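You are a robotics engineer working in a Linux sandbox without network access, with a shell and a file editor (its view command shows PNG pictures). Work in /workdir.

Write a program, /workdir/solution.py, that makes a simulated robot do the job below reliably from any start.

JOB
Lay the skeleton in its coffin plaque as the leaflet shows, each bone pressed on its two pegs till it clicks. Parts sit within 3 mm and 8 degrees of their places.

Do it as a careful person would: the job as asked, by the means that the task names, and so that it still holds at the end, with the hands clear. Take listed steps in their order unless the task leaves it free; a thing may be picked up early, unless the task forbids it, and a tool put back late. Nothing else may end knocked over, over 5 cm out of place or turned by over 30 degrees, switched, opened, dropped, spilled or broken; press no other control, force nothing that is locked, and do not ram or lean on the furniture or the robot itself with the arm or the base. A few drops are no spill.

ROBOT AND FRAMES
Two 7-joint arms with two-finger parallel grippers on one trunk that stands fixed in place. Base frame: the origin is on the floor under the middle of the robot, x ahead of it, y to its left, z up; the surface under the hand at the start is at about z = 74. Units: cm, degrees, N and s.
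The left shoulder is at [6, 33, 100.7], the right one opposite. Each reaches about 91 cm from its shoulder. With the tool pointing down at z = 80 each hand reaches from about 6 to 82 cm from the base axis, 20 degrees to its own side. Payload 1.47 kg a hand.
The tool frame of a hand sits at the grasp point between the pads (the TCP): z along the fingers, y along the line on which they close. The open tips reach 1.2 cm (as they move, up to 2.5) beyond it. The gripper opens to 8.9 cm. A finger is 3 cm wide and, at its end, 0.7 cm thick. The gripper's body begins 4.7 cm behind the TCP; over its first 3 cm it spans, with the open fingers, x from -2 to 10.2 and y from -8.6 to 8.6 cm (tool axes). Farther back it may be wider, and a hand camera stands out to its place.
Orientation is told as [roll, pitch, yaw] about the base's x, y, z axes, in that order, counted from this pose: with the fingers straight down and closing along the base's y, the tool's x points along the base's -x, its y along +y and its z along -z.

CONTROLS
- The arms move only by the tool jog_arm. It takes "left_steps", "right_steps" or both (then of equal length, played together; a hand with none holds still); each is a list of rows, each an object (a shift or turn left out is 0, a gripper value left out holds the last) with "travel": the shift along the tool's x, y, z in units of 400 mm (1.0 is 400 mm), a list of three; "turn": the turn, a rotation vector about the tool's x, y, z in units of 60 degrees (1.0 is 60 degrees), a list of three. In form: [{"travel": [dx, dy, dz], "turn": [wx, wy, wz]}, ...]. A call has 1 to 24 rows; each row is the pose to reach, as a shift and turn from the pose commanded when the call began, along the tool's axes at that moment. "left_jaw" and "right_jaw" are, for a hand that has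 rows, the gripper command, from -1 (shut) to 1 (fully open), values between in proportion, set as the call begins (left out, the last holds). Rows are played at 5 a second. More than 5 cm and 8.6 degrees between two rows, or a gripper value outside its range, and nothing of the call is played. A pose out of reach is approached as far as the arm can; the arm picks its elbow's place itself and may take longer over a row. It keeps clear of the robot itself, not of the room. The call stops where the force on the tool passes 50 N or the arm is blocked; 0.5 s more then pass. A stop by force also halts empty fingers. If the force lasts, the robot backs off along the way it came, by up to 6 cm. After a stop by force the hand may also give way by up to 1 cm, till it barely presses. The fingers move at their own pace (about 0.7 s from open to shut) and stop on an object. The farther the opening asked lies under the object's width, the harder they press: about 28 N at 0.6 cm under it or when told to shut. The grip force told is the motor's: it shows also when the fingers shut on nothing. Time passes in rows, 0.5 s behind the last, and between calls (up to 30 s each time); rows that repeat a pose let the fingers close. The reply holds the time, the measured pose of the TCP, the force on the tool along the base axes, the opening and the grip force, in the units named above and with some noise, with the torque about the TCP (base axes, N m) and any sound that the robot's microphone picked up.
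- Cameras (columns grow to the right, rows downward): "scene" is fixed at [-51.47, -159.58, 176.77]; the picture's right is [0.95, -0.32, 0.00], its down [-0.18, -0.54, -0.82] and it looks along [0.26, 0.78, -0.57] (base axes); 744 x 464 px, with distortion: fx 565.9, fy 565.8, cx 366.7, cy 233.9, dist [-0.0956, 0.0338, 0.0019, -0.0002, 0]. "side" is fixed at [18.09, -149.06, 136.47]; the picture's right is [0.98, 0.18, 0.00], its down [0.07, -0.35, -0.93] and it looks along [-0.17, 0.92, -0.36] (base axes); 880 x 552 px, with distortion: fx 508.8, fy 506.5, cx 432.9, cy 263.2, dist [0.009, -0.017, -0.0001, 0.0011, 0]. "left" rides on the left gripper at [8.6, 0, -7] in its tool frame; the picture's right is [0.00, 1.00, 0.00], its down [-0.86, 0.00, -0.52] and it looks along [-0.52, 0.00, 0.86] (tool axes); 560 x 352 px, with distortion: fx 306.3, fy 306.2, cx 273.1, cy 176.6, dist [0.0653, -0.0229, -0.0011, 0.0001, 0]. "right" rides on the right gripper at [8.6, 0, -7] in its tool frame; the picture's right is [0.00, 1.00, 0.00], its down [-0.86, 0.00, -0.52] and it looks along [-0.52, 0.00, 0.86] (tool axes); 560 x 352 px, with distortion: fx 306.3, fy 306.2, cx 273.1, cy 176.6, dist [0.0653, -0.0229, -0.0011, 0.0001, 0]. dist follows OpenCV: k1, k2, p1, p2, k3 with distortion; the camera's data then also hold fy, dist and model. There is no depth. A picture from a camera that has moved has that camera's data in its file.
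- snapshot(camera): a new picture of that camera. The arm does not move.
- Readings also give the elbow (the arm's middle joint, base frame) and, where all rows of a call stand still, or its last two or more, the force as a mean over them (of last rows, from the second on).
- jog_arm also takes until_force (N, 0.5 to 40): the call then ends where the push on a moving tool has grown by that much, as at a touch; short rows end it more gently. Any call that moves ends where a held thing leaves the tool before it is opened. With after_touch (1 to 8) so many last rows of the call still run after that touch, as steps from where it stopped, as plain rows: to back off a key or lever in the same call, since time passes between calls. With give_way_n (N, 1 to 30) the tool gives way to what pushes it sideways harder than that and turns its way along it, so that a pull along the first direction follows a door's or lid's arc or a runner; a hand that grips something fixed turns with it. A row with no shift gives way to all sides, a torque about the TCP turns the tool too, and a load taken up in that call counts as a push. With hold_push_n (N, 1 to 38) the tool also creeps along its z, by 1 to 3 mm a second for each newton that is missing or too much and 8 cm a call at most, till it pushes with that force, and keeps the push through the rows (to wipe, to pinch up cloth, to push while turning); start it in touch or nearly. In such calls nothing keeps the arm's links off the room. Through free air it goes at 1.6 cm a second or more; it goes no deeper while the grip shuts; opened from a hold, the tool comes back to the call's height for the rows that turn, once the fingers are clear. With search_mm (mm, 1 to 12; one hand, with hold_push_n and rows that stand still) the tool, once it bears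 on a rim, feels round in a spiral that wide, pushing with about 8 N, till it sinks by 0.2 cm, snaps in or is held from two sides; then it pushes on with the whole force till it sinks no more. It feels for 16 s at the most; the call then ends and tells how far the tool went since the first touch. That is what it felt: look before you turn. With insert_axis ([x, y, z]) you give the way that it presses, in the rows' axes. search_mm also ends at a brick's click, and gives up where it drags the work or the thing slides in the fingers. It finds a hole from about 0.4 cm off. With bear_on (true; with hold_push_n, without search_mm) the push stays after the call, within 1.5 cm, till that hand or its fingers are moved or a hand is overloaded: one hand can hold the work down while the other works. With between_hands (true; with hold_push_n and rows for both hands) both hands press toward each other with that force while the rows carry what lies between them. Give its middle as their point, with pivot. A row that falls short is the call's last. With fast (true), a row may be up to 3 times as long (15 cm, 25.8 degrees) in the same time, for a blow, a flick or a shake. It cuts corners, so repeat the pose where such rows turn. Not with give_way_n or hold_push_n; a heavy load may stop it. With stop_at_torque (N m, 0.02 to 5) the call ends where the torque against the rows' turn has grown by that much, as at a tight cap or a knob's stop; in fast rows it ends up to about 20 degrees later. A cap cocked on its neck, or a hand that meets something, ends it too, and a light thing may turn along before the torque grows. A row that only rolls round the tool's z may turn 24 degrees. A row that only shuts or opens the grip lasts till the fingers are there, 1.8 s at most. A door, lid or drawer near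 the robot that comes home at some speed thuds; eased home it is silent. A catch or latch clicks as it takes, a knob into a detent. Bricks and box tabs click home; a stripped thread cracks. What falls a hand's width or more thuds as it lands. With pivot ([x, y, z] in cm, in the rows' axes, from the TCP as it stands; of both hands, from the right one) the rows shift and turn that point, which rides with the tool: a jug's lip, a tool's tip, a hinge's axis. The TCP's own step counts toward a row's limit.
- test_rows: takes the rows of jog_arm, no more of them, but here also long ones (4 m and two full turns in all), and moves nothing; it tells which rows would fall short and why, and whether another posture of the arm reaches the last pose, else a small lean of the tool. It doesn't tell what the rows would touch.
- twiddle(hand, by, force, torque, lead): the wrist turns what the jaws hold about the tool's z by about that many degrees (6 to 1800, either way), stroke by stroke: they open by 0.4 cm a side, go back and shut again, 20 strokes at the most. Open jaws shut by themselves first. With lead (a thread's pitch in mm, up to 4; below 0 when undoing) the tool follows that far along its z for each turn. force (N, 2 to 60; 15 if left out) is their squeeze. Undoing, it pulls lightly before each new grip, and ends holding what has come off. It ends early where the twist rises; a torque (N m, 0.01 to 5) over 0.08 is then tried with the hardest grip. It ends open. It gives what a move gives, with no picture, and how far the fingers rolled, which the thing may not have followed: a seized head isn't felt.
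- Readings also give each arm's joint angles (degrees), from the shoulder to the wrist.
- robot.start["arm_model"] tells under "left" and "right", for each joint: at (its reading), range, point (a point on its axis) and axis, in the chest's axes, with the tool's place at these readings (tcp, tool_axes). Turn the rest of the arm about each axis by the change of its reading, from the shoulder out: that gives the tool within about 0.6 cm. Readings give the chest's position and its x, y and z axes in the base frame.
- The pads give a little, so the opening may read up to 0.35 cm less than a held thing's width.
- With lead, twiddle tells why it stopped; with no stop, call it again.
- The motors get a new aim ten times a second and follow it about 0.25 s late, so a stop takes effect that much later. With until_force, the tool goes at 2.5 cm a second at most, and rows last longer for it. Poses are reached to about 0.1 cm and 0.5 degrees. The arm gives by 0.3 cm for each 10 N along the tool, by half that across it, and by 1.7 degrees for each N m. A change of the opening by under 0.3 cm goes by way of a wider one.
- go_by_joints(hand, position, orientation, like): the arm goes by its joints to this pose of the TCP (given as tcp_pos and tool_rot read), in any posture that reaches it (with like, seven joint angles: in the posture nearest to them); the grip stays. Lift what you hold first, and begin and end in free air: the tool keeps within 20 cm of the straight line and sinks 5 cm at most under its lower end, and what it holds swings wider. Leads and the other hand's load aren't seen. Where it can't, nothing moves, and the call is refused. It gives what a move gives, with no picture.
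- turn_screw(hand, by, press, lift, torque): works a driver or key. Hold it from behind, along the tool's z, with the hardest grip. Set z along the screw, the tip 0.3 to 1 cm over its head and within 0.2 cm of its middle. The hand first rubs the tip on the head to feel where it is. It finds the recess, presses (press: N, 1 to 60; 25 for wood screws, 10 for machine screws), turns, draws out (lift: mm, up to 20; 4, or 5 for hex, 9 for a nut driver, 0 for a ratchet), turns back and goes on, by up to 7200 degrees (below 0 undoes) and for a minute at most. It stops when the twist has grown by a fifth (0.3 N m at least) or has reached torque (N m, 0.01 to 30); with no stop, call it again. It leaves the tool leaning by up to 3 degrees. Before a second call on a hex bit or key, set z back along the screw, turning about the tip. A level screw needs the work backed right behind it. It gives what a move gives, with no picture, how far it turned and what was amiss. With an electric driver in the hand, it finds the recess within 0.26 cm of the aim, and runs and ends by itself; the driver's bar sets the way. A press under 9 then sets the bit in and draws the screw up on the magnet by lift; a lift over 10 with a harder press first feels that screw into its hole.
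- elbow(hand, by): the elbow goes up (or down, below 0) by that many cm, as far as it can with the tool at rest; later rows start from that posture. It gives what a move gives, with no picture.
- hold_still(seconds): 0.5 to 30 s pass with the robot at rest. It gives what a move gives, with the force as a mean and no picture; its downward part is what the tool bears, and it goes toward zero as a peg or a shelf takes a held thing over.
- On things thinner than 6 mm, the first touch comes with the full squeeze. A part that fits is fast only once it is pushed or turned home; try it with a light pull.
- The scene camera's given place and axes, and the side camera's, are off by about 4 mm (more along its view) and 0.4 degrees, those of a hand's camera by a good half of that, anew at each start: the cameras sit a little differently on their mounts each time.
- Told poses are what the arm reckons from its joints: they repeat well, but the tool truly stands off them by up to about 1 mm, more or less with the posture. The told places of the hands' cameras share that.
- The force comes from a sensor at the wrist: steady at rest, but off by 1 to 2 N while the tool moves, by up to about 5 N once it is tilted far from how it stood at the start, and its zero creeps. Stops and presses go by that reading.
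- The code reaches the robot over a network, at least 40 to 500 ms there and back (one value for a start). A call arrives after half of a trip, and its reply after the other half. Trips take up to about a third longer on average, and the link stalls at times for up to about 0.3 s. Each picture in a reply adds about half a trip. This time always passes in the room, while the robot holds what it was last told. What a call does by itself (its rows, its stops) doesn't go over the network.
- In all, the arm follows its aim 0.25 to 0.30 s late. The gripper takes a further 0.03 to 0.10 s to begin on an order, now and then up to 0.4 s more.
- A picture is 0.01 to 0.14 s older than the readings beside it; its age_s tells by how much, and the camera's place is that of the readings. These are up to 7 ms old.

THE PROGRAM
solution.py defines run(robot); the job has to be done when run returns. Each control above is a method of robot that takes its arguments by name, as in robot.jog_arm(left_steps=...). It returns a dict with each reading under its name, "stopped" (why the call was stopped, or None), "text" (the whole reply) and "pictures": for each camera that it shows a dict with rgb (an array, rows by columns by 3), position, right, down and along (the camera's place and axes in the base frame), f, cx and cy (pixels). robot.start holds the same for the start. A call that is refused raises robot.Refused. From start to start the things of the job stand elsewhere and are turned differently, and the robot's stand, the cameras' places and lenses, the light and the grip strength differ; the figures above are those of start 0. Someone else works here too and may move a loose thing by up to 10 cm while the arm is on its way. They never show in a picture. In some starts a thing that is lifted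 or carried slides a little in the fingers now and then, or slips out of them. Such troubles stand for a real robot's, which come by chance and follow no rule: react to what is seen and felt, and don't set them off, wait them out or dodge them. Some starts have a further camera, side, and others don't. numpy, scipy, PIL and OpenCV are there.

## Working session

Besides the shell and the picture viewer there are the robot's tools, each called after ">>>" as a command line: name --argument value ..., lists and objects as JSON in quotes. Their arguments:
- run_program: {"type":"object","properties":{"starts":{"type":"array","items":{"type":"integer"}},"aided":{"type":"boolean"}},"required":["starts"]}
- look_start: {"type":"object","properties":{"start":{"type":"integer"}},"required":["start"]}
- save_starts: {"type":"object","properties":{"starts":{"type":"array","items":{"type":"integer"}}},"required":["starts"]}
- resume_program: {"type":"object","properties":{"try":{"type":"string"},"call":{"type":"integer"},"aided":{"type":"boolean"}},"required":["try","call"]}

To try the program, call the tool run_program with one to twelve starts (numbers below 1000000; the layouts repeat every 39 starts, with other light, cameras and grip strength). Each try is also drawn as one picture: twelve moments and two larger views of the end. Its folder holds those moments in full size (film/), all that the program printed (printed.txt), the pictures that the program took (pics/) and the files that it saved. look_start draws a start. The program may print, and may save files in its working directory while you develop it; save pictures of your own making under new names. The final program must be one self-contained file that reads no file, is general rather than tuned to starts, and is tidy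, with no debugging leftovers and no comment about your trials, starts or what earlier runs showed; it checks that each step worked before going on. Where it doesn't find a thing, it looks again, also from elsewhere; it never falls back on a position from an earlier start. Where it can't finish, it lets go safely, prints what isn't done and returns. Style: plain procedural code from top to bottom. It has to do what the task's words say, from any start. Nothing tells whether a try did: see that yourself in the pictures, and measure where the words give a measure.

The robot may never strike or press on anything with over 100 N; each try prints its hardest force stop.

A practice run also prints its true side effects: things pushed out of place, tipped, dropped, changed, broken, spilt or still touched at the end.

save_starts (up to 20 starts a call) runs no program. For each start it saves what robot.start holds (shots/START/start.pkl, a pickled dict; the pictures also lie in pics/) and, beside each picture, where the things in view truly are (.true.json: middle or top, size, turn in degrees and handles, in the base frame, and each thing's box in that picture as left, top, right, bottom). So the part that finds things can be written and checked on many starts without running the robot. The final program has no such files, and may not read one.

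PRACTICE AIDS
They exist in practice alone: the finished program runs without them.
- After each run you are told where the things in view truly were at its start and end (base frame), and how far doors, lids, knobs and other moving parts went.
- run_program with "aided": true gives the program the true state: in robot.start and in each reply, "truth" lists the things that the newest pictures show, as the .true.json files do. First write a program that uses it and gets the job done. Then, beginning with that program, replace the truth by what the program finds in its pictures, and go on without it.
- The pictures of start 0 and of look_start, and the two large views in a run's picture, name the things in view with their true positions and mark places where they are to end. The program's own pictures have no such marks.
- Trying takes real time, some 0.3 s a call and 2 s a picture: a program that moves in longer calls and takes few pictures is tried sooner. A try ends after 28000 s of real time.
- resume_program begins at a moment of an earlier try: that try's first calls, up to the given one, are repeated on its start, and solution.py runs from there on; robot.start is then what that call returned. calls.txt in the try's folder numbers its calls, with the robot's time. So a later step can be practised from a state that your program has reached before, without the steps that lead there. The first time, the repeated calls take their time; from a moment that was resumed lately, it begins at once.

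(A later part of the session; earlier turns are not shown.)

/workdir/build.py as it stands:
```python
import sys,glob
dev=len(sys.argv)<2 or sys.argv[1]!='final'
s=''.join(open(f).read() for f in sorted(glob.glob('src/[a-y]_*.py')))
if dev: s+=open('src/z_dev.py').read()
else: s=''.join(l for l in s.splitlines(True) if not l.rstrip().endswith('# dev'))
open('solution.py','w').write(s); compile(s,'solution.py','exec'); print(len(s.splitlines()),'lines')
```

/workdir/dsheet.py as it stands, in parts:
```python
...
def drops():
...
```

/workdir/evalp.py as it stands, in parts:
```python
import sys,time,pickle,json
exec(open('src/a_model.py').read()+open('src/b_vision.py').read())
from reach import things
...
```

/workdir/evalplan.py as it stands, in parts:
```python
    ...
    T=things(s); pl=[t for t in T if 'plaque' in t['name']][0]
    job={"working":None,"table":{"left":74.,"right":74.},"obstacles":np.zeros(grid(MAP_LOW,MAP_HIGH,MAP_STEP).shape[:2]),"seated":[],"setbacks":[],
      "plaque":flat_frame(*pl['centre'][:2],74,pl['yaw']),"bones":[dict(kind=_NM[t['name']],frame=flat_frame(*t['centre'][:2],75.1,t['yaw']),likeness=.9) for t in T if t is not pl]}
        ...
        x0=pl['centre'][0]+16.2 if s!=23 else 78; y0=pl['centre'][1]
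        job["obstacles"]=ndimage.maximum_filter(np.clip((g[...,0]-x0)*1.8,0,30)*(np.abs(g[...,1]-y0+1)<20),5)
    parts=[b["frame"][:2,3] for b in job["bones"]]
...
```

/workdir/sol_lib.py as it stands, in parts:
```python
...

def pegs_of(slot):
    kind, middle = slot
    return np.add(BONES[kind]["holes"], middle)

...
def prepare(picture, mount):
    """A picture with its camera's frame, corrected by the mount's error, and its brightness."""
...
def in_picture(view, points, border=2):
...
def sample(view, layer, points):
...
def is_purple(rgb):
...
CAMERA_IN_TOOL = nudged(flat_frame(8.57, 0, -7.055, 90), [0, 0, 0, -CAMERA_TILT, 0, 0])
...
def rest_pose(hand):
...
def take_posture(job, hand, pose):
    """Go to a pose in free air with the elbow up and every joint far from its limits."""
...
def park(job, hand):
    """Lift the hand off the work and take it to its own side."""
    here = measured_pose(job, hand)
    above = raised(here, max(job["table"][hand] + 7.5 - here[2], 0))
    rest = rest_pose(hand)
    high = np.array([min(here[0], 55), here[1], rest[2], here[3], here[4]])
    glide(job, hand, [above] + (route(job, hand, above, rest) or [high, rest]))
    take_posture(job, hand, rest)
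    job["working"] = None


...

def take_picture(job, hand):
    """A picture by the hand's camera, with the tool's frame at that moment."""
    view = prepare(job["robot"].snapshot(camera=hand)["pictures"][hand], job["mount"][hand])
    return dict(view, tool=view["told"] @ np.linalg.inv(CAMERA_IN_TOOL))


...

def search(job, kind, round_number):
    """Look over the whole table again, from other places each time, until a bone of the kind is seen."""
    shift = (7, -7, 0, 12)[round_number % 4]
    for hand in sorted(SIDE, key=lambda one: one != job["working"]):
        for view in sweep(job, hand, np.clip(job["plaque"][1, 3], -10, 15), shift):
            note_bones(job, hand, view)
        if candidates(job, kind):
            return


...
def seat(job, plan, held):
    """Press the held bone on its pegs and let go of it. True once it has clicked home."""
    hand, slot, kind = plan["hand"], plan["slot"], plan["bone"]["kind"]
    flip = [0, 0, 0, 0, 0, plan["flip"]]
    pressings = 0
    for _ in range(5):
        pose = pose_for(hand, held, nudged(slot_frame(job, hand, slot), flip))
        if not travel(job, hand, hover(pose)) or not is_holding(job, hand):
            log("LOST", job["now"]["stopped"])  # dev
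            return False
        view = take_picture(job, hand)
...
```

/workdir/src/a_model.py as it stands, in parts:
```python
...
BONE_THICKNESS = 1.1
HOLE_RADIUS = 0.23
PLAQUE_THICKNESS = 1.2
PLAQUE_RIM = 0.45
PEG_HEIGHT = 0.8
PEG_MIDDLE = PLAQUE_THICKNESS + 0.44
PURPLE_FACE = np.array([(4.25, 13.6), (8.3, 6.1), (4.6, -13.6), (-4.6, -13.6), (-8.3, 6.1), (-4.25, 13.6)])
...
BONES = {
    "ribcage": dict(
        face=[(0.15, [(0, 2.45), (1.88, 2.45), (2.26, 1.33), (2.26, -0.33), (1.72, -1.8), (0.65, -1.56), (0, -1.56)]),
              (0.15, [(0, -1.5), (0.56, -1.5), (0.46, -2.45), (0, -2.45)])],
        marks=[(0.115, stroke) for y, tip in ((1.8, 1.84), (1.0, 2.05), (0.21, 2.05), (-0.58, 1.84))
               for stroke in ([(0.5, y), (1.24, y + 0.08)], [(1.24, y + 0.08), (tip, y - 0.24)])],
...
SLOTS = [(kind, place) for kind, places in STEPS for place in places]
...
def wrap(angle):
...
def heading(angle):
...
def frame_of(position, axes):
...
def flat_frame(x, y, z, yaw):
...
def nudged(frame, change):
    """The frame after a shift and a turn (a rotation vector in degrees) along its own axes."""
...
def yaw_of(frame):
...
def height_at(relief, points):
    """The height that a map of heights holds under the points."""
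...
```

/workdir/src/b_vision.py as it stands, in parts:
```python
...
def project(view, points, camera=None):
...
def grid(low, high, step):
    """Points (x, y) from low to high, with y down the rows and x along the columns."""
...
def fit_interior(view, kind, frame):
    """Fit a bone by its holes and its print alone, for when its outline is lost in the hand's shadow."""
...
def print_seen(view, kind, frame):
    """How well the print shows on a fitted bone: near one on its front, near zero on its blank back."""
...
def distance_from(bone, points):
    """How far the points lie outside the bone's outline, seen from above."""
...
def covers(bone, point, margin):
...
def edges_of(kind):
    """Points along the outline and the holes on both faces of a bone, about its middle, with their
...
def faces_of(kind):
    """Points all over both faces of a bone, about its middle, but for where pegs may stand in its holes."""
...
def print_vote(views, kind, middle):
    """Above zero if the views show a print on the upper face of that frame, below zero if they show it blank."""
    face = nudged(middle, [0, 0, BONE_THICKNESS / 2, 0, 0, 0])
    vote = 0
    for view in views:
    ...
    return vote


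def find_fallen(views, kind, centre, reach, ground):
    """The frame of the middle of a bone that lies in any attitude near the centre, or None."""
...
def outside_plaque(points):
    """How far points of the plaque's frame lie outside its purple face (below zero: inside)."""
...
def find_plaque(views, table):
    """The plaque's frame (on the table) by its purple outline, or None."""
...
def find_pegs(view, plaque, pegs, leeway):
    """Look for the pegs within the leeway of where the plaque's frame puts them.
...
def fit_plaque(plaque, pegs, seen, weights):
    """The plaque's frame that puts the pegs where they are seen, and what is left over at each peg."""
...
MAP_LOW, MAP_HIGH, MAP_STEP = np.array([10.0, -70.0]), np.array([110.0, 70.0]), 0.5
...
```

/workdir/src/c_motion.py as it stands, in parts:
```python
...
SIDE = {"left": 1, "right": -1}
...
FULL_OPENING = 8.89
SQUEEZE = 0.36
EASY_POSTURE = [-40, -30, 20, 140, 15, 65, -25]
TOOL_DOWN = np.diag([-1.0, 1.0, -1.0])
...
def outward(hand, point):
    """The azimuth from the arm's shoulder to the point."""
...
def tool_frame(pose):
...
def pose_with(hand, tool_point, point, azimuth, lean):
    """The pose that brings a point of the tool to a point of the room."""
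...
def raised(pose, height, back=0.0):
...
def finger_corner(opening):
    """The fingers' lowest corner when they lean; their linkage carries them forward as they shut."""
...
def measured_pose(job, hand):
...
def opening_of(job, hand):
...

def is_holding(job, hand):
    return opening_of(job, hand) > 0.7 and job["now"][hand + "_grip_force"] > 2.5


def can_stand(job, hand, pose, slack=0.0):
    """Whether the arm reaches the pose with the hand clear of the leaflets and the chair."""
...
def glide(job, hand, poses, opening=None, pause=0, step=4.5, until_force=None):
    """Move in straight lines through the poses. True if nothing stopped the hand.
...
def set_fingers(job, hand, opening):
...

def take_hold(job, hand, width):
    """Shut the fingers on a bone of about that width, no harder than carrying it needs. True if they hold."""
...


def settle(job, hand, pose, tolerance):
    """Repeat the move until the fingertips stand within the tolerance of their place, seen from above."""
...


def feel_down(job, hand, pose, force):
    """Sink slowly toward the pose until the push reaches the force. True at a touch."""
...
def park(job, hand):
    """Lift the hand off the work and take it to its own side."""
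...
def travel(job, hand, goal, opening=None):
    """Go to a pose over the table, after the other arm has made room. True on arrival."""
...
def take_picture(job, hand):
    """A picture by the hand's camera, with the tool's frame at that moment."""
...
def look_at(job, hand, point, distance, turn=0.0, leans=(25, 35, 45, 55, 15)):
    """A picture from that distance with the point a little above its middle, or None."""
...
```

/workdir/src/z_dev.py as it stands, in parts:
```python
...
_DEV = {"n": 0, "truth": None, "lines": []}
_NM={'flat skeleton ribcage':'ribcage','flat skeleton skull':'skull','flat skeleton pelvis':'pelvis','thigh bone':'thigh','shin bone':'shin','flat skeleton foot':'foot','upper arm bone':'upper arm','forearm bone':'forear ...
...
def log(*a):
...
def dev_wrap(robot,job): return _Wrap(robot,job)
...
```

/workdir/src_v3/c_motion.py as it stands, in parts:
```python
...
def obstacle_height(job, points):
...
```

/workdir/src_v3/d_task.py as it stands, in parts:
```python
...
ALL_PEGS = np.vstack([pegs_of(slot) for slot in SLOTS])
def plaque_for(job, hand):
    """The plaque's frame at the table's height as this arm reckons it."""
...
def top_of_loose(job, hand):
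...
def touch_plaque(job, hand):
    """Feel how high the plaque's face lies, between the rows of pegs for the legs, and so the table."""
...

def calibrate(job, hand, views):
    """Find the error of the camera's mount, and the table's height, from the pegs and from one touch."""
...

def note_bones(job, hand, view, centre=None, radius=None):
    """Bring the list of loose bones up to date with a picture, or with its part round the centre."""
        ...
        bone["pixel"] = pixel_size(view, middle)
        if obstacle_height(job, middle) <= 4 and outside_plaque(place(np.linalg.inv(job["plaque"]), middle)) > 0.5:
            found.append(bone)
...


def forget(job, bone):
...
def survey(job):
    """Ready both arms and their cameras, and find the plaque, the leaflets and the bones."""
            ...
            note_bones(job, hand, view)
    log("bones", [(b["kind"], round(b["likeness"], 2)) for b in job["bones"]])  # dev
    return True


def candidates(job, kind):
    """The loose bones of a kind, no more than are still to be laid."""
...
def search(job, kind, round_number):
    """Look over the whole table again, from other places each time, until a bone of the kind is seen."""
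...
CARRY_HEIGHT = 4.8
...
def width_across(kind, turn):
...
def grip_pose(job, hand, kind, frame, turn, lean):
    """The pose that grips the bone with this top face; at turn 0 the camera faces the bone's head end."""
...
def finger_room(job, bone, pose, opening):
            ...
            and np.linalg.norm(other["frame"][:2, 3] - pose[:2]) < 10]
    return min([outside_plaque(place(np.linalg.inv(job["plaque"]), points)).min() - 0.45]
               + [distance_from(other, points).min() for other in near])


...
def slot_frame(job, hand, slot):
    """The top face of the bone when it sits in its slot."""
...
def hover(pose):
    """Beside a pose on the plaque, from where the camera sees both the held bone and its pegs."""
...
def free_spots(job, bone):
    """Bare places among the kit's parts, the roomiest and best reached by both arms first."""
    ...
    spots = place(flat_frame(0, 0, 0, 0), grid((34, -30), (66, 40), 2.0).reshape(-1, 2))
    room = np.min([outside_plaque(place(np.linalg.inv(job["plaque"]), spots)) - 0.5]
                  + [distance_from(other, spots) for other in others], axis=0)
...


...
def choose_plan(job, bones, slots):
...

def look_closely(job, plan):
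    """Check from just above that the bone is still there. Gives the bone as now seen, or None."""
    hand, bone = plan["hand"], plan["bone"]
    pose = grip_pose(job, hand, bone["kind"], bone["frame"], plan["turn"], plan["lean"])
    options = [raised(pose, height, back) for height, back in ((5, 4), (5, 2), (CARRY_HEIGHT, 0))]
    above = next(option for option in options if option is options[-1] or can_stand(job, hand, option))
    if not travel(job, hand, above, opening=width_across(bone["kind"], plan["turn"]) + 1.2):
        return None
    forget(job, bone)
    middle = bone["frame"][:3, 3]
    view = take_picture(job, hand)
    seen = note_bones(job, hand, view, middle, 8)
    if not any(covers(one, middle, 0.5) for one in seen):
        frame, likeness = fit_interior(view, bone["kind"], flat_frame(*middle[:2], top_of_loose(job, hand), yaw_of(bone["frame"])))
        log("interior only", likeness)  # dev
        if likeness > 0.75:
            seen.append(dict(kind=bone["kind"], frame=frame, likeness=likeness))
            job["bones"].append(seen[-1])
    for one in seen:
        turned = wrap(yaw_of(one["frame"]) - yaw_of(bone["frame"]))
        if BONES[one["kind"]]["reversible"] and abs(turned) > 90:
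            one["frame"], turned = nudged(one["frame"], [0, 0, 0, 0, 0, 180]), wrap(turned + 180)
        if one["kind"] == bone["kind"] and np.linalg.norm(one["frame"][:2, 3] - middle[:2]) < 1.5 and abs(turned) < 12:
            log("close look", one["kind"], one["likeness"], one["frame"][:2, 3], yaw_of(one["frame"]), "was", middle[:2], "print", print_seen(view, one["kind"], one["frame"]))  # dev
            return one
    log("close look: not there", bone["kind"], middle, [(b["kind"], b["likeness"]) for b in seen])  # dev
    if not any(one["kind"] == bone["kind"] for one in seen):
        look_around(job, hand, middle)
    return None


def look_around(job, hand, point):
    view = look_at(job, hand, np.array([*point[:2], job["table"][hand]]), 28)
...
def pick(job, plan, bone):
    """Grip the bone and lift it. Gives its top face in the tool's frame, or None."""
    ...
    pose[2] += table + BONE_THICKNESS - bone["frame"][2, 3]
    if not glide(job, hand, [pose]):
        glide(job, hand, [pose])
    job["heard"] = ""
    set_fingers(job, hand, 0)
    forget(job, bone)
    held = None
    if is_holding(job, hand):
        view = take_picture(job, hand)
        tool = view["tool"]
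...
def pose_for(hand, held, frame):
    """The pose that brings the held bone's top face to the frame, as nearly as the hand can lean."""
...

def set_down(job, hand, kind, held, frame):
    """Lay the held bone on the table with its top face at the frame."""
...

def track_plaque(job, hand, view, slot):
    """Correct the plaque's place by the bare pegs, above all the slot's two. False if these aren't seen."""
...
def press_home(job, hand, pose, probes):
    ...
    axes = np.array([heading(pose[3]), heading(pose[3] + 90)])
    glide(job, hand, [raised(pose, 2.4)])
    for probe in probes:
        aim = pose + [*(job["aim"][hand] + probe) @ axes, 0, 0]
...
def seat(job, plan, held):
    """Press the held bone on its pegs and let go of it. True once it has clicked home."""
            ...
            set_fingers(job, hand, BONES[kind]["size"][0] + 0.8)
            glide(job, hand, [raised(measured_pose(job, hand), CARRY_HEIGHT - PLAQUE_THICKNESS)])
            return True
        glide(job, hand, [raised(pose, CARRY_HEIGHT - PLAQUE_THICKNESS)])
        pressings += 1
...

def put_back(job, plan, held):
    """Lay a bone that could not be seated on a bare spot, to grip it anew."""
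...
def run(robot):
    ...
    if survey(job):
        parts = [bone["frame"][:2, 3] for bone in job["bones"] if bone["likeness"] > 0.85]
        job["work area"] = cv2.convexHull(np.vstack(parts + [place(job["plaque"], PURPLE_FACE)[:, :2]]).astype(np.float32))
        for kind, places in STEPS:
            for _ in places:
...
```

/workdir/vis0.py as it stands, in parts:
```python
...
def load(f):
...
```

```bash
cd /workdir; python3 - <<'E'
def sub(path, old, new):
    s=open(path).read(); assert s.count(old)==1, (path, s.count(old), old)
    open(path,'w').write(s.replace(old,new))
def cut(path, start, end, new):
    s=open(path).read(); a=s.index(start); b=s.index(end,a) if end else len(s)
    open(path,'w').write(s[:a]+new+s[b:])
C,D='src/c_motion.py','src/d_task.py'
cut(C,"def take_hold","def settle",'''def take_hold(job, hand):
    """Shut the fingers, and ease them to a squeeze that can't shoot a slipping bone away. True if they hold one."""
    set_fingers(job, hand, 0)
    if is_holding(job, hand):
        set_fingers(job, hand, opening_of(job, hand) - CARRYING_SQUEEZE)
    return is_holding(job, hand)


''')
sub(C,"SQUEEZE = 0.36\n","CARRYING_SQUEEZE, PRESSING_SQUEEZE = 0.36, 0.9\n")
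sub(D,"obstacle_height(job, middle) <= 4",'height_at(job["obstacles"], middle) <= 4')
sub(D,"""points)).min() - 0.45]""","""points)).min() - PLAQUE_RIM]""")
sub(D,"""spots)) - 0.5]""","""spots)) - PLAQUE_RIM]""")
sub(D,'''def is_holding(job, hand):
    return opening_of(job, hand) > 0.7


''','')
cut(D,"def calibrate","def note_bones",'''def sight_pegs(job, hand, view):
    """Put the plaque where a picture shows its pegs. Gives the view with the pegs and their pixels, or None."""
    plaque = plaque_for(job, hand)
    numbers, seen = find_pegs(view, plaque, ALL_PEGS, 1.2) if view else ([], [])
    if len(numbers) < 8:
        return None
    job["plaque"], errors = fit_plaque(plaque, ALL_PEGS[numbers], seen, np.ones(len(numbers)))
    pixels = project(view, place(nudged(plaque, [0, 0, PEG_MIDDLE, 0, 0, 0]), seen))
    return (view, ALL_PEGS[numbers][errors < 0.3], pixels[errors < 0.3]) if (errors < 0.3).sum() >= 8 else None


def calibrate(job, hand, views):
    """Find the error of the camera's mount, and the table's height, from the pegs and from one touch.

    False unless the pictures before and after the touch all show the plaque in one place."""
    centre = place(plaque_for(job, hand), [0, -1.5, PLAQUE_THICKNESS])
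    views = views + [look_at(job, hand, centre, 20, turn, (12, 25, 35, 45)) for turn in (-55, 55)]
    sightings = list(filter(None, [sight_pegs(job, hand, view) for view in views]))
    felt = touch_plaque(job, hand) if len(sightings) >= 2 else None
    last = None if felt is None else sight_pegs(job, hand, look_at(job, hand, centre, 20, 0, (35, 45, 55, 25)))
    if last is None:
        return False
    sightings.append(last)

    def pixel_errors(unknown):
        pegs = flat_frame(unknown[6], unknown[7], unknown[8] + PEG_MIDDLE, unknown[9])
        return [(project(view, place(pegs, which), nudged(view["told"], unknown[:6])) - pixels).ravel()
                for view, which, pixels in sightings]

    fit = least_squares(lambda unknown: np.concatenate(pixel_errors(unknown) + [unknown[:6] / 0.3, [(unknown[8] - felt) / 0.03]]),
                        [*np.zeros(6), *job["plaque"][:2, 3], felt, yaw_of(job["plaque"])], loss="soft_l1")
    worst = max(np.abs(errors).mean() for errors in pixel_errors(fit.x))
    log("calibrate", hand, [len(s[1]) for s in sightings], fit.x, "felt", felt, "res", [np.abs(errors).mean() for errors in pixel_errors(fit.x)])  # dev
    if worst > 0.9 or np.abs(fit.x[:6]).max() > 1.5 or abs(fit.x[8] - felt) > 0.25:
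        return False
    job["mount"][hand], job["table"][hand] = fit.x[:6], fit.x[8]
    job["plaque"] = flat_frame(*fit.x[6:])
    return True


def locate_plaque(job, hand):
    """Look from above whether the plaque still lies where it did, and note its new place if not."""
    for distance, turn in ((34, 0), (42, 25), (42, -25)):
        view = look_at(job, hand, job["plaque"][:3, 3], distance, turn)
        plaque = find_plaque([view], job["table"][hand]) if view else None
        if plaque is not None:
            log("plaque", plaque[:2, 3], yaw_of(plaque), "was", job["plaque"][:2, 3], yaw_of(job["plaque"]))  # dev
            if np.abs(place(plaque, PURPLE_FACE) - place(plaque_for(job, hand), PURPLE_FACE)).max() > 0.45:
                job["plaque"] = plaque
            return True
    return False


''')
cut(D,"def look_closely","def look_around",'''def look_closely(job, plan):
    """Check from just above that the bone is still there. Gives the bone as now seen, or None."""
    hand, bone = plan["hand"], plan["bone"]
    pose = grip_pose(job, hand, bone["kind"], bone["frame"], plan["turn"], plan["lean"])
    options = [raised(pose, 5, back) for back in (4, 2) if can_stand(job, hand, raised(pose, 5, back))]
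    if not travel(job, hand, (options + [raised(pose, CARRY_HEIGHT)])[0], opening=width_across(bone["kind"], plan["turn"]) + 1.2):
        return None
    forget(job, bone)
    middle = bone["frame"][:3, 3]
    view = take_picture(job, hand)
    seen = note_bones(job, hand, view, middle, 8)
    if not any(covers(one, middle, 0.5) for one in seen):
        frame, likeness = fit_interior(view, bone["kind"], flat_frame(*middle[:2], top_of_loose(job, hand), yaw_of(bone["frame"])))
        log("interior only", likeness)  # dev
        if likeness > 0.75:
            seen.append(dict(kind=bone["kind"], frame=frame, likeness=likeness))
            job["bones"].append(seen[-1])
    for one in seen:
        turned = wrap(yaw_of(one["frame"]) - yaw_of(bone["frame"]))
        if BONES[one["kind"]]["reversible"] and abs(turned) > 90:
            one["frame"], turned = nudged(one["frame"], [0, 0, 0, 0, 0, 180]), wrap(turned + 180)
        if one["kind"] == bone["kind"] and np.linalg.norm(one["frame"][:2, 3] - middle[:2]) < 1.5 and abs(turned) < 12:
            log("close look", one["kind"], one["likeness"], one["frame"][:2, 3], yaw_of(one["frame"]), "was", middle[:2], "print", print_seen(view, one["kind"], one["frame"]))  # dev
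            return dict(one, face_up=print_seen(view, one["kind"], one["frame"]) > 0.35, entry=one)
    log("close look: not there", bone["kind"], middle, [(b["kind"], b["likeness"]) for b in seen])  # dev
    if not any(one["kind"] == bone["kind"] for one in seen):
        look_around(job, hand, middle)
    return None


''')
sub(D,"""            return dict(one, face_up=print_seen(view, one["kind"], one["frame"]) > 0.35, entry=one)
""","""            one["face up"] = bone.get("face up") or print_seen(view, one["kind"], one["frame"]) > 0.35
            return one
""")
sub(D,"""    if not glide(job, hand, [pose]):
        glide(job, hand, [pose])
    job["heard"] = ""
    set_fingers(job, hand, 0)
    forget(job, bone)
    held = None
    if is_holding(job, hand):
""","""    glide(job, hand, [pose])
    forget(job, bone)
    held = None
    if take_hold(job, hand):
""")
cut(D,"def set_down","def track_plaque",'''def lower_and_let_go(job, hand, pose):
    """Sink until the held bone or the fingers touch the table, as they should at the pose, let go and rise."""
    if glide(job, hand, [raised(pose, 1.5)], step=0.4, until_force=4):
        feel_down(job, hand, raised(pose, -0.8), 3)
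    set_fingers(job, hand, opening_of(job, hand) + 1.5)
    glide(job, hand, [raised(pose, CARRY_HEIGHT)])


def set_down(job, hand, kind, held, frame):
    """Lay the held bone on the table with its top face at the frame. True if it was carried there."""
    pose = pose_for(hand, held, frame)
    if not (travel(job, hand, raised(pose, CARRY_HEIGHT)) and is_holding(job, hand)):
        return False
    lower_and_let_go(job, hand, pose)
    job["bones"].append(dict(kind=kind, frame=frame, likeness=0.9))
    return True


''')
sub(D,"""    glide(job, hand, [raised(pose, 2.4)])
    for probe""","""    glide(job, hand, [raised(pose, 2.4)], opening=opening_of(job, hand) - PRESSING_SQUEEZE)
    job["heard"] = ""
    for probe""")
sub(D,"""            glide(job, hand, [raised(measured_pose(job, hand), CARRY_HEIGHT - PLAQUE_THICKNESS)])
            return True
""","""            glide(job, hand, [raised(measured_pose(job, hand), CARRY_HEIGHT - PLAQUE_THICKNESS), hover(pose)], pause=1)
            return True
""")
cut(D,"def put_back",None,'''def put_back(job, hand, kind, held):
    """Lay a bone that is still in the fingers on a bare spot, to grip it anew. True if that was done."""
    here = measured_pose(job, hand)
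    glide(job, hand, [raised(here, 1.0)])
    for spot in free_spots(job, None):
        frame = flat_frame(*spot[:2], top_of_loose(job, hand), yaw_of(tool_frame(here) @ held))
        if all(can_stand(job, hand, raised(pose_for(hand, held, frame), height)) for height in (0, CARRY_HEIGHT)):
            return set_down(job, hand, kind, held, frame)
    return False


def shows_seated(job, hand, view, slot):
    """Whether the picture shows a bone of the slot's kind in its place."""
    wanted = slot_frame(job, hand, slot)
    frame, likeness = fit_interior(view, slot[0], wanted)
    error = np.linalg.inv(wanted) @ frame
    log("sits", slot[0], likeness, error[:2, 3], yaw_of(error))  # dev
    return likeness > 0.5 and np.linalg.norm(error[:3, 3]) < 0.3 and abs(yaw_of(error)) < 8


def confirm(job, hand, view, slot):
    """Whether the slot's bone sits in its place, by that picture or by others from closer by."""
    if view and shows_seated(job, hand, view, slot):
        return True
    for turn in (0, 60, -60):
        locate_plaque(job, hand)
        view = look_at(job, hand, slot_frame(job, hand, slot)[:3, 3], 18, turn)
        if view:
            track_plaque(job, hand, view, None)
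            if shows_seated(job, hand, view, slot):
                return True
    return False


''')
open('src/e_rescue.py','w').write('''# ------------------------------------------------------------------ picking up a fallen bone

LOOK_REACH = 8.0
LOOKS = [(0, (25, 35, 45, 55)), (85, (-5, 5, 15, 25)), (0, (-5, 5, 45, 55)), (-85, (-5, 5, 15, 25))]
PICKING_LEANS, RELEASING_LEANS = (-26, -14, 0, 10, 22, 36), (-24, -10, 10, 25, 40, 50, 60)


def map_ground(job, hand, centre):
    """The heights of the table, the plaque, its pegs and the known bones round the centre."""
    table = job["table"][hand]
    points = place(flat_frame(*centre[:2], table, 0), grid((-16, -16), (16, 16), 0.1))
    on_plaque = place(np.linalg.inv(job["plaque"]), points)[..., :2]
    heights = table + PLAQUE_THICKNESS * (outside_plaque(on_plaque) < PLAQUE_RIM)
    for peg in ALL_PEGS:
        heights[np.linalg.norm(on_plaque - peg, axis=-1) < HOLE_RADIUS] += PEG_HEIGHT
    seated = [dict(kind=slot[0], frame=slot_frame(job, hand, slot)) for slot in job["seated"]]
    for bone in seated + [bone for bone in job["bones"] if bone["likeness"] > 0.78]:
        heights[distance_from(bone, points) < 0] = bone["frame"][2, 3]
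    return dict(corner=points[0, 0, :2], step=0.1, heights=heights)


def look_for_fallen(job, hand, kind, point, expected):
    """Look at the point from four sides. Gives the bone's middle, with z out of its printed face, or None.

    Where the print doesn't show, the expected frame tells which face bears it."""
    centre = np.array([*point[:2], job["table"][hand] + 1.5])
    views = list(filter(None, [look_at(job, hand, centre, 23, turn, leans) for turn, leans in LOOKS]))
    middle = find_fallen(views, kind, centre, LOOK_REACH, map_ground(job, hand, centre)) if len(views) >= 2 else None
    if middle is None:
        return None
    log("fallen", kind, len(views), middle[:3, 3], "normal", middle[:3, 2], "votes", [print_vote(views, kind, f) for f in (middle, nudged(middle, [0, 0, 0, 0, 180, 0]))], "true", dev_truth(kind, middle))  # dev
    return max((middle, nudged(middle, [0, 0, 0, 0, 180, 0])),
               key=lambda frame: print_vote(views, kind, frame) + (0 if expected is None else 0.3 * frame[:3, 2] @ expected[:3, 2]))


def hunt(job, kind, point, expected, tiles):
    """Look for a fallen bone at the point and then ever farther round it, in so many places at most.

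    Gives the hand that saw it and its middle, or None."""
    spots = point[:2] + grid((-65, -65), (65, 65), 13).reshape(-1, 2)
    spots = [spot for spot in sorted(spots, key=lambda spot: np.linalg.norm(spot - point[:2]))
             if cv2.pointPolygonTest(job["work area"], tuple(spot), True) > -9]
    for spot in spots[:tiles]:
        hand = "left" if spot[1] > 6 * -SIDE[job["working"] or "left"] else "right"
        middle = look_for_fallen(job, hand, kind, spot, expected)
        if middle is not None and np.linalg.norm(middle[:2, 3] - spot) > 4:
            middle = look_for_fallen(job, hand, kind, middle[:3, 3], expected)
        if middle is not None:
            return hand, middle
    return None


def finger_ends(width):
    """Points on the ends of both fingers, in the tool's frame, on their way in to that width."""
    rim = [(x, 0) for x in np.linspace(-1.5, 1.5, 11)] + [(x, z) for x in (-1.5, 1.5) for z in (-0.5, -1.0, -1.5)]
    return np.array([(x, side * y, finger_corner(width)[2] + z) for side in (-1, 1)
                     for y in width / 2 + np.linspace(0, 1.2, 5) for x, z in rim])


def free_grips(hand, kind, middle, ground):
    """Grips across any of the bone's axes, as deep as the things round it allow, each with the bone's frame
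    in the shut fingers and with how far the pads overlap it."""
    corners = place(middle, edges_of(kind)[0])
    half = np.array([*BONES[kind]["size"], BONE_THICKNESS]) / 2
    for axis, sign in ((axis, sign) for axis in range(3) if abs(middle[2, axis]) < 0.6 for sign in (1, -1)):
        azimuth = np.degrees(np.arctan2(middle[1, axis], middle[0, axis])) + 90 * sign
        width = np.ptp(corners @ heading(azimuth + 90))
        fingers, tip = finger_ends(width), finger_corner(width)[2]
        spread = np.diag(half - 0.3 if axis == 2 else [0.4, 0.4, half[2]]) * (np.arange(3) != axis)
        bearing = [place(middle, np.vstack([spread, -spread]) + side * half * (np.arange(3) == axis)) for side in (-1, 1)]
        for lean, offset in ((lean, offset) for lean in PICKING_LEANS for offset in (-1.1, -0.6, 0, 0.6, 1.1)):
            pose = pose_with(hand, [offset, 0, tip], middle[:3, 3], azimuth, lean)
            ends = place(tool_frame(pose), fingers)
            pose[2] += 0.2 + (np.maximum(height_at(ground, ends), corners[:, 2].min()) - ends[:, 2]).max()
            into_tool = np.linalg.inv(tool_frame(pose))
            overlap = min(np.minimum(1.6 - np.abs(local[:, 0]), tip - local[:, 2]).max()
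                          for local in (place(into_tool, points) for points in bearing))
            held = into_tool @ middle
            squaring = Rotation.align_vectors([0, sign, 0], held[:3, axis])[0].as_matrix()
            yield dict(hand=hand, pose=pose, width=width, overlap=overlap, way=(hand, axis, sign), slope=abs(middle[2, axis]),
                       held=frame_of(held[:3, 3] * [1, 0, 1], squaring @ held[:3, :3]))


def release_of(kind, grip, lean):
    """With the hand at that lean: the bone's tilt from face up, and the heights of the TCP and of the bone's
    middle when the bone or the fingers touch the table."""
    tool = tool_frame([0, 0, 0, 0, lean])
    middle = tool @ grip["held"]
    lowest = np.vstack([place(middle, edges_of(kind)[0]), place(tool, finger_ends(grip["width"]))])[:, 2].min()
    return np.degrees(np.arccos(np.clip(middle[2, 2], -1, 1))), -lowest, middle[2, 3] - lowest


def rescue_plan(job, looker, kind, middle):
    """The grip, and the lean at which to let go, that bring a fallen bone nearest to lying face up.

    A bone that lies face down is first stood on its edge, and laid over with the next grip."""
    ground = map_ground(job, looker, middle[:3, 3])
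    ground["heights"] = ndimage.maximum_filter(ground["heights"], 3)
    plans = []
    for hand in SIDE:
        for grip in free_grips(hand, kind, middle, ground):
            pose = grip["pose"] = raised(grip["pose"], job["table"][hand] - job["table"][looker])
            if grip["overlap"] < 0.15 or not all(can_stand(job, hand, raised(pose, height)) for height in (0, 6)):
                continue
            cost = (80 * max(0.5 - grip["overlap"], 0) + 40 * grip["slope"] + 0.15 * abs(pose[4] - 5) + 3 * (hand != looker)
                    + 0.2 * max(abs(pose[3] - outward(hand, pose)) - 100, 0) + 25 * job["setbacks"].count(grip["way"]))
            for lean in RELEASING_LEANS:
                tilt, _, height = release_of(kind, grip, lean)
                left_to_do = np.interp(tilt, [10, 45, 70, 95, 125], [0, 15, 50, 52, 100])
                plans.append(dict(grip, lean=lean, tilt=tilt, cost=cost + left_to_do + 12 * height + 0.1 * abs(lean - 10)))
    return min(plans, key=lambda plan: plan["cost"], default=None)


def move_fallen(job, kind, plan):
    """Take a fallen bone to a bare spot and let go of it at the plan's lean. Gives its middle there, or None."""
    hand, pose, opening = plan["hand"], plan["pose"], plan["width"] + 0.9
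    height = job["table"][hand] + release_of(kind, plan, plan["lean"])[1]
    goals = [pose_with(hand, plan["held"][:3, 3], spot, outward(hand, spot) + 55 * SIDE[hand], plan["lean"])
             for spot in free_spots(job, None)]
    goals = [raised(goal, height - goal[2]) for goal in goals]
    goal = next((goal for goal in goals if can_stand(job, hand, goal) and can_stand(job, hand, raised(goal, 6))), None)
    if goal is None or not travel(job, hand, raised(pose, 6), opening=opening):
        return None
    glide(job, hand, [raised(pose, 2.5)], step=0.5, until_force=4)
    settle(job, hand, raised(pose, 2.5), 0.1)
    touched = feel_down(job, hand, pose, 3)
    log("rescue grip", touched, measured_pose(job, hand) - pose)  # dev
    if measured_pose(job, hand)[2] - pose[2] > plan["overlap"] or not take_hold(job, hand):
        set_fingers(job, hand, opening)
    log("rescue held", opening_of(job, hand), is_holding(job, hand))  # dev
    glide(job, hand, [raised(pose, 6)])
    upright = np.array([*goal[:2], job["table"][hand] + 9, goal[3], min(goal[4], 10)])
    if not (is_holding(job, hand) and travel(job, hand, upright) and is_holding(job, hand)):
        return None
    glide(job, hand, [raised(goal, upright[2] - goal[2])], pause=2)
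    lower_and_let_go(job, hand, goal)
    glide(job, hand, [raised(goal, upright[2] - goal[2]), upright])
    return tool_frame(goal) @ plan["held"]


def recover(job, kind, slots, point, tiles):
    """Find a bone that lies anyhow, near the point at first, and get it to lie face up within reach of a grip."""
    expected = None
    locate_plaque(job, job["working"] or "left")
    for _ in range(9):
        found = hunt(job, kind, point, expected, tiles)
        if found is None:
            return False
        hand, middle = found
        top = nudged(middle, [0, 0, BONE_THICKNESS / 2, 0, 0, 0])
        bone = {"kind": kind, "likeness": 0.9, "face up": True,
                "frame": flat_frame(*top[:2, 3], top_of_loose(job, hand), yaw_of(top))}
        if middle[2, 2] > 0.98 and abs(top[2, 3] - bone["frame"][2, 3]) < 0.35 and choose_plan(job, [bone], slots):
            job["bones"].append(bone)
            return True
        plan = rescue_plan(job, hand, kind, middle)
        log("RESCUE", plan and {k: v for k, v in plan.items() if k != "held"})  # dev
        if plan is None:
            return False
        expected = move_fallen(job, kind, plan)
        if expected is None:
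            job["setbacks"].append(plan["way"])
            set_fingers(job, plan["hand"], plan["width"] + 0.9)
        point = measured_pose(job, plan["hand"]) if expected is None else expected[:3, 3]
    return False


''')
open('src/f_run.py','w').write('''# ------------------------------------------------------------------------------------ the job


def try_plan(job, plan, slots):
    """Carry out one plan, and put right what goes wrong on the way. True if the bone sits in its slot after it."""
    hand, kind, slot = plan["hand"], plan["bone"]["kind"], plan["slot"]
    bone = look_closely(job, plan)
    if bone and not bone["face up"]:
        forget(job, bone)
        recover(job, kind, slots, bone["frame"][:3, 3], 1)
        return False
    held = pick(job, plan, bone) if bone else None
    if held is None:
        job["setbacks"].append((kind, hand, plan["turn"]))
        return False
    if slot is None and set_down(job, hand, kind, held, plan["staged"]):
        return False
    if slot is not None and seat(job, plan, held):
        if confirm(job, hand, take_picture(job, hand), slot):
            job["seated"].append(slot)
            return True
    elif take_hold(job, hand) and put_back(job, hand, kind, held):
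        return False
    point = measured_pose(job, hand)
    if is_holding(job, hand):
        lower_and_let_go(job, hand, raised(point, job["table"][hand] + 2.8 - point[2]))
    recover(job, kind, slots, point, 9)
    return False


def lay_bone(job, kind, slots):
    """Lay one bone of the kind in one of the slots. True if it sits there."""
    searches = 0
    last_place = job["plaque"][:3, 3]
    job["setbacks"] = []
    for _ in range(16):
        bones = candidates(job, kind)
        plan = choose_plan(job, bones, slots)
        if plan:
            log("PLAN", kind, {k: v for k, v in plan.items() if k not in ("bone", "staged")}, plan["bone"]["frame"][:2, 3], "t", job["now"]["time"])  # dev
            last_place = plan["bone"]["frame"][:3, 3]
            if try_plan(job, plan, slots):
                return True
            continue
        log("NO PLAN", kind, searches, len(bones))  # dev
        searches += 1
        if searches > 6:
            break
        if searches % 3:
            search(job, kind, searches)
        if bones and searches % 3 != 1:
            forget(job, bones[0])
            recover(job, kind, slots, bones[0]["frame"][:3, 3], 1)
        elif searches % 3 == 0:
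            recover(job, kind, slots, last_place, 40)
    return False


def lay_skeleton(job):
    """Work through the leaflet's steps in their order. False at the first that can't be done."""
    for kind, _ in SLOTS:
        slots = [slot for slot in SLOTS if slot[0] == kind and slot not in job["seated"]]
        if slots and not lay_bone(job, kind, slots):
            return False
    return True


def inspect(job):
    """Look over the whole skeleton, and strike the bones that don't sit from the list of those laid."""
    hand = job["working"] or "left"
    view = look_at(job, hand, job["plaque"][:3, 3], 28)
    job["seated"] = [slot for slot in job["seated"] if confirm(job, hand, view, slot)]
    return len(job["seated"]) == len(SLOTS)


def new_job(robot):
    return {"robot": robot, "now": robot.start, "heard": "", "working": None, "plaque": None, "work area": None,
            "mount": {hand: np.zeros(6) for hand in SIDE}, "table": {hand: 74.0 for hand in SIDE},
            "obstacles": dict(corner=MAP_LOW, step=MAP_STEP, heights=np.zeros((1, 1))),
            "aim": {hand: np.array([-0.04, 0.0]) for hand in SIDE}, "bones": [], "seated": [], "setbacks": []}


def run(robot):
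    job = new_job(robot)
    job["robot"] = dev_wrap(robot, job)  # dev
    if not survey(job):
        print("The plaque was not found or could not be measured.")
    elif lay_skeleton(job) and not inspect(job) and lay_skeleton(job):
        inspect(job)
    if job["working"]:
        park(job, job["working"])
    missing = [slot[0] for slot in SLOTS if slot not in job["seated"]]
    print("Not laid: " + ", ".join(missing) if missing else "All fifteen bones have clicked on their pegs.")
''')
sub(D,"""    log("bones", [(b["kind"]""","""    parts = [bone["frame"][:2, 3] for bone in job["bones"] if bone["likeness"] > 0.85]
    job["work area"] = cv2.convexHull(np.vstack(parts + [place(job["plaque"], PURPLE_FACE)[:, :2]]).astype(np.float32))
    log("bones", [(b["kind"]""")
open('src/z_dev.py','a').write('''def dev_truth(kind,frame):
    return [(x["centre"],x["tilt"]) for x in _DEV["truth"] or [] if _NM.get(x["name"])==kind and np.linalg.norm(x["centre"][:2]-frame[:2,3])<6]
''')
E
python3 build.py
```

```text
1686 lines
```

```bash
cd /workdir; cat > ed.py <<'E'
def sub(path, old, new):
    s=open(path).read(); assert s.count(old)==1, (path, s.count(old), old)
    open(path,'w').write(s.replace(old,new))
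def cut(path, start, end, new):
    s=open(path).read(); a=s.index(start); b=s.index(end,a) if end else len(s)
    open(path,'w').write(s[:a]+new+s[b:])
A,B,C,D,E,F,Z=['src/'+n+'.py' for n in ('a_model','b_vision','c_motion','d_task','e_rescue','f_run','z_dev')]
E
python3 - <<'EOF'
from ed import *
cut(D,"def shows_seated",None,"")
sub(F,"def try_plan",'''def is_in_slot(job, hand, slot, frame, leeway):
    """Whether a bone's top face with that frame lies in the slot, either way round if the bone allows it."""
    error = np.linalg.inv(slot_frame(job, hand, slot)) @ frame
    along = abs(error[1, 1]) if BONES[slot[0]]["reversible"] else error[1, 1]
    return np.linalg.norm(error[:3, 3]) < leeway and min(along, error[2, 2]) > np.cos(np.radians(8))


def confirm(job, hand, view, slot):
    """Count the slot's bone as laid only if the picture, or else a look from four sides, shows it in its place."""
    job["seated"] = [other for other in job["seated"] if other != slot]
    kind, wanted = slot[0], slot_frame(job, hand, slot)
    sits = False
    if view:
        frame, likeness = fit_interior(view, kind, wanted)
        purple = is_purple(sample(view, view["rgb"], place(wanted, faces_of(kind)[None, :, :2]))).mean()
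        sits = likeness > 0.5 and purple < 0.5 and is_in_slot(job, hand, slot, frame, 0.3)
        log("sits", kind, sits, likeness, purple, (np.linalg.inv(wanted) @ frame)[:2, 3])  # dev
    if not sits:
        locate_plaque(job, hand)
        wanted = slot_frame(job, hand, slot)
        middle = look_for_fallen(job, hand, kind, wanted[:3, 3], wanted)
        sits = middle is not None and is_in_slot(job, hand, slot, top_face(middle), 0.6)
    if sits:
        job["seated"].append(slot)
    return sits


def try_plan''')
sub(F,"""        if confirm(job, hand, take_picture(job, hand), slot):
            job["seated"].append(slot)
            return True""","""        if confirm(job, hand, take_picture(job, hand), slot):
            return True""")
sub(F,"""    job["seated"] = [slot for slot in job["seated"] if confirm(job, hand, view, slot)]
    return len(job["seated"]) == len(SLOTS)""","""    return all([confirm(job, hand, view, slot) for slot in SLOTS])""")
sub(F,"""        if searches % 3:
            search(job, kind, searches)
        if bones and searches % 3 != 1:
            forget(job, bones[0])
            recover(job, kind, slots, bones[0]["frame"][:3, 3], 1)
        elif searches % 3 == 0:
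            recover(job, kind, slots, last_place, 40)
""","""        if bones and searches % 2 == 0:
            forget(job, bones[0])
            recover(job, kind, slots, bones[0]["frame"][:3, 3], 1)
        elif searches % 3 == 0:
            recover(job, kind, slots, last_place, 40)
        else:
            search(job, kind, (7, -7, 0, 12, 3)[searches - 1])
""")
sub(D,'''def search(job, kind, round_number):
    """Look over the whole table again, from other places each time, until a bone of the kind is seen."""
    shift = (7, -7, 0, 12)[round_number % 4]
''','''def search(job, kind, shift):
    """Look over the whole table again, from places shifted by so much, until a bone of the kind is seen."""
''')
sub(E,"        top = nudged(middle, [0, 0, BONE_THICKNESS / 2, 0, 0, 0])\n","        top = top_face(middle)\n")
sub(B,"    face = nudged(middle, [0, 0, BONE_THICKNESS / 2, 0, 0, 0])\n","    face = top_face(middle)\n")
sub(A,"def pegs_of(slot):","def top_face(middle):\n    return nudged(middle, [0, 0, BONE_THICKNESS / 2, 0, 0, 0])\n\n\ndef pegs_of(slot):")
sub(C,"def take_picture",'''def carry(job, hand, goal):
    """Travel with a bone in the fingers. True if both arrive."""
    return is_holding(job, hand) and travel(job, hand, goal) and is_holding(job, hand)


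def take_picture''')
sub(D,"if not (travel(job, hand, raised(pose, CARRY_HEIGHT)) and is_holding(job, hand)):","if not carry(job, hand, raised(pose, CARRY_HEIGHT)):")
sub(D,"if not travel(job, hand, hover(pose)) or not is_holding(job, hand):","if not carry(job, hand, hover(pose)):")
sub(E,"if not (is_holding(job, hand) and travel(job, hand, upright) and is_holding(job, hand)):","if not carry(job, hand, upright):")
sub(C,'''    """Lift the hand off the work and take it to its own side."""''','''    """Lift the hand off the work and take it to its own side, or with a bone no farther than over the table."""''')
sub(C,"    rest = rest_pose(hand)\n","    rest = rest_pose(hand) - [0, 32 * SIDE[hand] * is_holding(job, hand), 0, 0, 0]\n")
sub(C,"""    take_posture(job, hand, rest)
    job["working"] = None""","""    take_posture(job, hand, rest)
    job["working"] = hand if is_holding(job, hand) else None""")
EOF
python3 build.py; cp solution.py sol_lib.py; sed -i 's/"obstacles":np.zeros(grid(MAP_LOW,MAP_HIGH,MAP_STEP).shape\[:2\])/"obstacles":new_job(type("R",(),{"start":0}))["obstacles"]/; s/job\["obstacles"\]=ndimage/job["obstacles"]["heights"]=ndimage/' evalplan.py
cat > evsit.py <<'E'
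import pickle,glob,collections
from sol_lib import *
R=collections.defaultdict(list)
for f in sorted(glob.glob('runs/013_*/h*.pkl'))[::2]:
    h=pickle.load(open(f,'rb'))
    if h['tag']!='hover': continue
    d=pickle.load(open(f[:-9]+'v'+f[-8:],'rb')); v=prepare(d['picture'],d['mount']); hand=d['hand']; job=dict(plaque=d['plaque'],table=d['table'])
    tool=v['told']@np.linalg.inv(CAMERA_IN_TOOL)
    for slot in SLOTS:
        w=slot_frame(job,hand,slot)
        if not in_picture(v,w[:3,3],50) or place(np.linalg.inv(tool),w[:3,3])[0]<3: continue
        fr,l=fit_interior(v,slot[0],w); p=is_purple(sample(v,v['rgb'],place(w,faces_of(slot[0])[None,:,:2]))).mean()
        R[slot[0],slot in d['seated']].append((l,p,is_in_slot(job,hand,slot,fr,.3)))
for k in sorted(R):
    a=np.array(R[k],float); print(k,len(a),'like',np.percentile(a[:,0],[0,10,50,100]).round(2),'purple',np.percentile(a[:,1],[0,50,100]).round(2),'accepted',((a[:,0]>.5)&(a[:,1]<.5)&(a[:,2]>0)).sum())
E
python3 evsit.py; python3 evalplan.py | grep -c FAIL
```

```text
1696 lines
('foot', False) 14 like [0.6  0.7  0.75 0.88] purple [1. 1. 1.] accepted 0
('foot', True) 4 like [0.89 0.9  0.94 0.98] purple [0. 0. 0.] accepted 4
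('forearm', False) 15 like [0.04 0.04 0.19 0.76] purple [0.88 1.   1.  ] accepted 0
('hand', False) 34 like [0.01 0.04 0.48 0.86] purple [0.88 1.   1.  ] accepted 0
('hand', True) 2 like [0.94 0.94 0.95 0.96] purple [0. 0. 0.] accepted 2
('pelvis', False) 1 like [0.32 0.32 0.32 0.32] purple [1. 1. 1.] accepted 0
('pelvis', True) 7 like [0.87 0.9  0.97 0.98] purple [0.   0.   0.02] accepted 7
('ribcage', False) 1 like [0.07 0.07 0.07 0.07] purple [0.97 0.97 0.97] accepted 0
('ribcage', True) 10 like [0.86 0.89 0.94 0.97] purple [0. 0. 0.] accepted 10
('shin', False) 18 like [0.14 0.19 0.36 0.56] purple [1. 1. 1.] accepted 0
('shin', True) 6 like [0.83 0.86 0.95 0.98] purple [0. 0. 0.] accepted 6
('thigh', False) 15 like [0.14 0.2  0.36 0.7 ] purple [0.99 1.   1.  ] accepted 0
('thigh', True) 5 like [0.89 0.9  0.92 0.96] purple [0. 0. 0.] accepted 5
('upper arm', False) 23 like [-0.04  0.01  0.27  0.83] purple [0.   0.96 1.  ] accepted 0
('upper arm', True) 1 like [0.97 0.97 0.97 0.97] purple [0. 0. 0.] accepted 1
2
```

```bash
cd /workdir; cat > evres.py <<'E'
from dsheet import *
import os,time
cache=pickle.load(open('evres.pkl','rb')) if os.path.exists('evres.pkl') else {}
for d in [d for d in drops() if d['truth'] and d['truth']['centre'][2]<80]:
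    vs=[d['v'][i] for i in (0,3,4,5) if d['v'][i]]; t=d['truth']; hand=vs[0]['hand']; table=vs[0]['table']; kind=d['kind']
    job=new_job(type("R",(),{"start":0})); job.update(plaque=d['plaque'],table={h:table for h in SIDE},seated=d['seated'],bones=[b for b in d['bones'] if not b.get('dropped')],working=hand)
    c=np.array([*d['point'][:2],table+1.5])
    if d['f'] not in cache:
        m=find_fallen(vs,kind,c,8,map_ground(job,hand,c))
        cache[d['f']]=None if m is None else max((m,nudged(m,[0,0,0,0,180,0])),key=lambda f:print_vote(vs,kind,f)); pickle.dump(cache,open('evres.pkl','wb'))
    m=cache[d['f']]
    if m is None: print(d['f'],kind,'not found'); continue
    t0=time.time(); p=rescue_plan(job,hand,kind,m)
    print(d['f'][:-4],kind,'err %.2f z %.1f tilt %d/%d'%(np.linalg.norm(m[:3,3]-t['centre']),m[2,3],np.degrees(np.arccos(m[2,2])),t['tilt']),
      p and '%s lean %d>%d tilt %d overlap %.2f slope %.2f height %.2f cost %d'%(p['way'],p['pose'][4],p['lean'],p['tilt'],p['overlap'],p['slope'],release_of(kind,p,p['lean'])[2],p['cost']),flush=True)
E
rm -f evres.pkl; timeout 570 python3 evres.py; rm -f log.txt
```

```text
start16/d0165 shin err 0.05 z 76.9 tilt 0/0 ('right', 0, -1) lean 10>10 tilt 0 overlap 0.64 slope 0.00 height 0.58 cost 7
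start16/d0225 upper arm err 0.19 z 75.9 tilt 1/0 ('left', 0, -1) lean 10>10 tilt 0 overlap 0.19 slope 0.03 height 0.58 cost 33
start16/d0282 forearm err 0.11 z 74.6 tilt 1/0 ('right', 1, -1) lean 10>10 tilt 1 overlap 0.65 slope 0.01 height 0.57 cost 7
start16/d0312 upper arm err 0.08 z 74.9 tilt 89/90 ('right', 1, 1) lean -14>60 tilt 15 overlap 0.61 slope 0.01 height 0.85 cost 20
start18/d0153 shin err 0.09 z 76.9 tilt 0/0 ('right', 1, -1) lean 10>10 tilt 0 overlap 0.73 slope 0.00 height 0.55 cost 7
start18/d0219 forearm err 0.10 z 76.3 tilt 39/39 ('right', 1, -1) lean 10>-24 tilt 5 overlap 0.55 slope 0.00 height 0.63 cost 11
start18/d0249 hand err 0.13 z 76.3 tilt 89/90 ('right', 2, -1) lean 0>10 tilt 90 overlap 0.55 slope 0.01 height 1.15 cost 66
start18/d0274 forearm err 0.11 z 74.6 tilt 179/180 ('right', 0, -1) lean -26>60 tilt 94 overlap 0.46 slope 0.00 height 1.82 cost 86
start18/d0299 upper arm err 0.10 z 74.6 tilt 177/180 ('right', 1, 1) lean -26>60 tilt 91 overlap 0.46 slope 0.01 height 1.82 cost 87
start2/d0120 thigh err 0.17 z 76.1 tilt 14/15 ('right', 0, 1) lean 0>10 tilt 4 overlap 0.64 slope 0.00 height 0.78 cost 10
start2/d0150 thigh err 0.11 z 76.9 tilt 1/0 ('right', 1, -1) lean 10>10 tilt 1 overlap 0.66 slope 0.01 height 0.57 cost 8
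start2/d0181 shin err 0.03 z 76.3 tilt 135/133 ('right', 1, 1) lean -26>60 tilt 49 overlap 0.55 slope 0.00 height 1.31 cost 47
start2/d0211 foot err 0.15 z 74.6 tilt 178/180 ('right', 0, -1) lean 36>40 tilt 176 overlap 0.20 slope 0.01 height 0.63 cost 139
start2/d0241 forearm err 0.09 z 75.2 tilt 157/157 ('left', 0, 1) lean -26>40 tilt 92 overlap 0.52 slope 0.09 height 1.56 cost 81
start2/d0268 hand err 0.11 z 74.6 tilt 1/0 ('left', 1, 1) lean 10>10 tilt 1 overlap 0.63 slope 0.00 height 0.58 cost 7
start6/d0178 shin err 0.08 z 74.9 tilt 87/90 ('right', 1, -1) lean 36>-24 tilt 27 overlap 0.51 slope 0.01 height 0.96 cost 27
start6/d0286 hand err 0.16 z 74.6 tilt 0/0 ('right', 0, -1) lean 10>10 tilt 0 overlap 0.75 slope 0.00 height 0.57 cost 7
start7/d0210 shin err 0.13 z 76.3 tilt 36/37 ('left', 1, 1) lean 10>-24 tilt 2 overlap 0.68 slope 0.00 height 0.59 cost 11
start7/d0241 hand err 0.16 z 75.2 tilt 88/90 ('left', 1, -1) lean -26>50 tilt 12 overlap 0.64 slope 0.11 height 1.72 cost 34
start7/d0273 forearm err 0.32 z 75.8 tilt 178/180 ('right', 1, -1) lean -26>60 tilt 95 overlap 0.61 slope 0.00 height 2.26 cost 90
start7/d0310 forearm err 0.37 z 75.7 tilt 89/90 ('right', 2, -1) lean 10>-10 tilt 90 overlap 0.55 slope 0.01 height 1.11 cost 68
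start9/d0208 foot err 0.25 z 74.6 tilt 1/0 ('right', 0, -1) lean 10>10 tilt 1 overlap 0.77 slope 0.00 height 0.59 cost 7
start9/d0243 foot err 0.21 z 75.8 tilt 178/180 None
start9/d0272 upper arm err 0.12 z 76.2 tilt 88/90 ('right', 1, -1) lean -14>60 tilt 14 overlap 0.54 slope 0.00 height 0.82 cost 22
start9/d0306 forearm err 0.15 z 76.2 tilt 90/90 ('left', 2, -1) lean 10>10 tilt 90 overlap 0.74 slope 0.01 height 0.96 cost 64
start9/d0373 forearm err 0.08 z 74.6 tilt 0/0 ('left', 1, -1) lean 10>10 tilt 0 overlap 0.64 slope 0.01 height 0.56 cost 7
```

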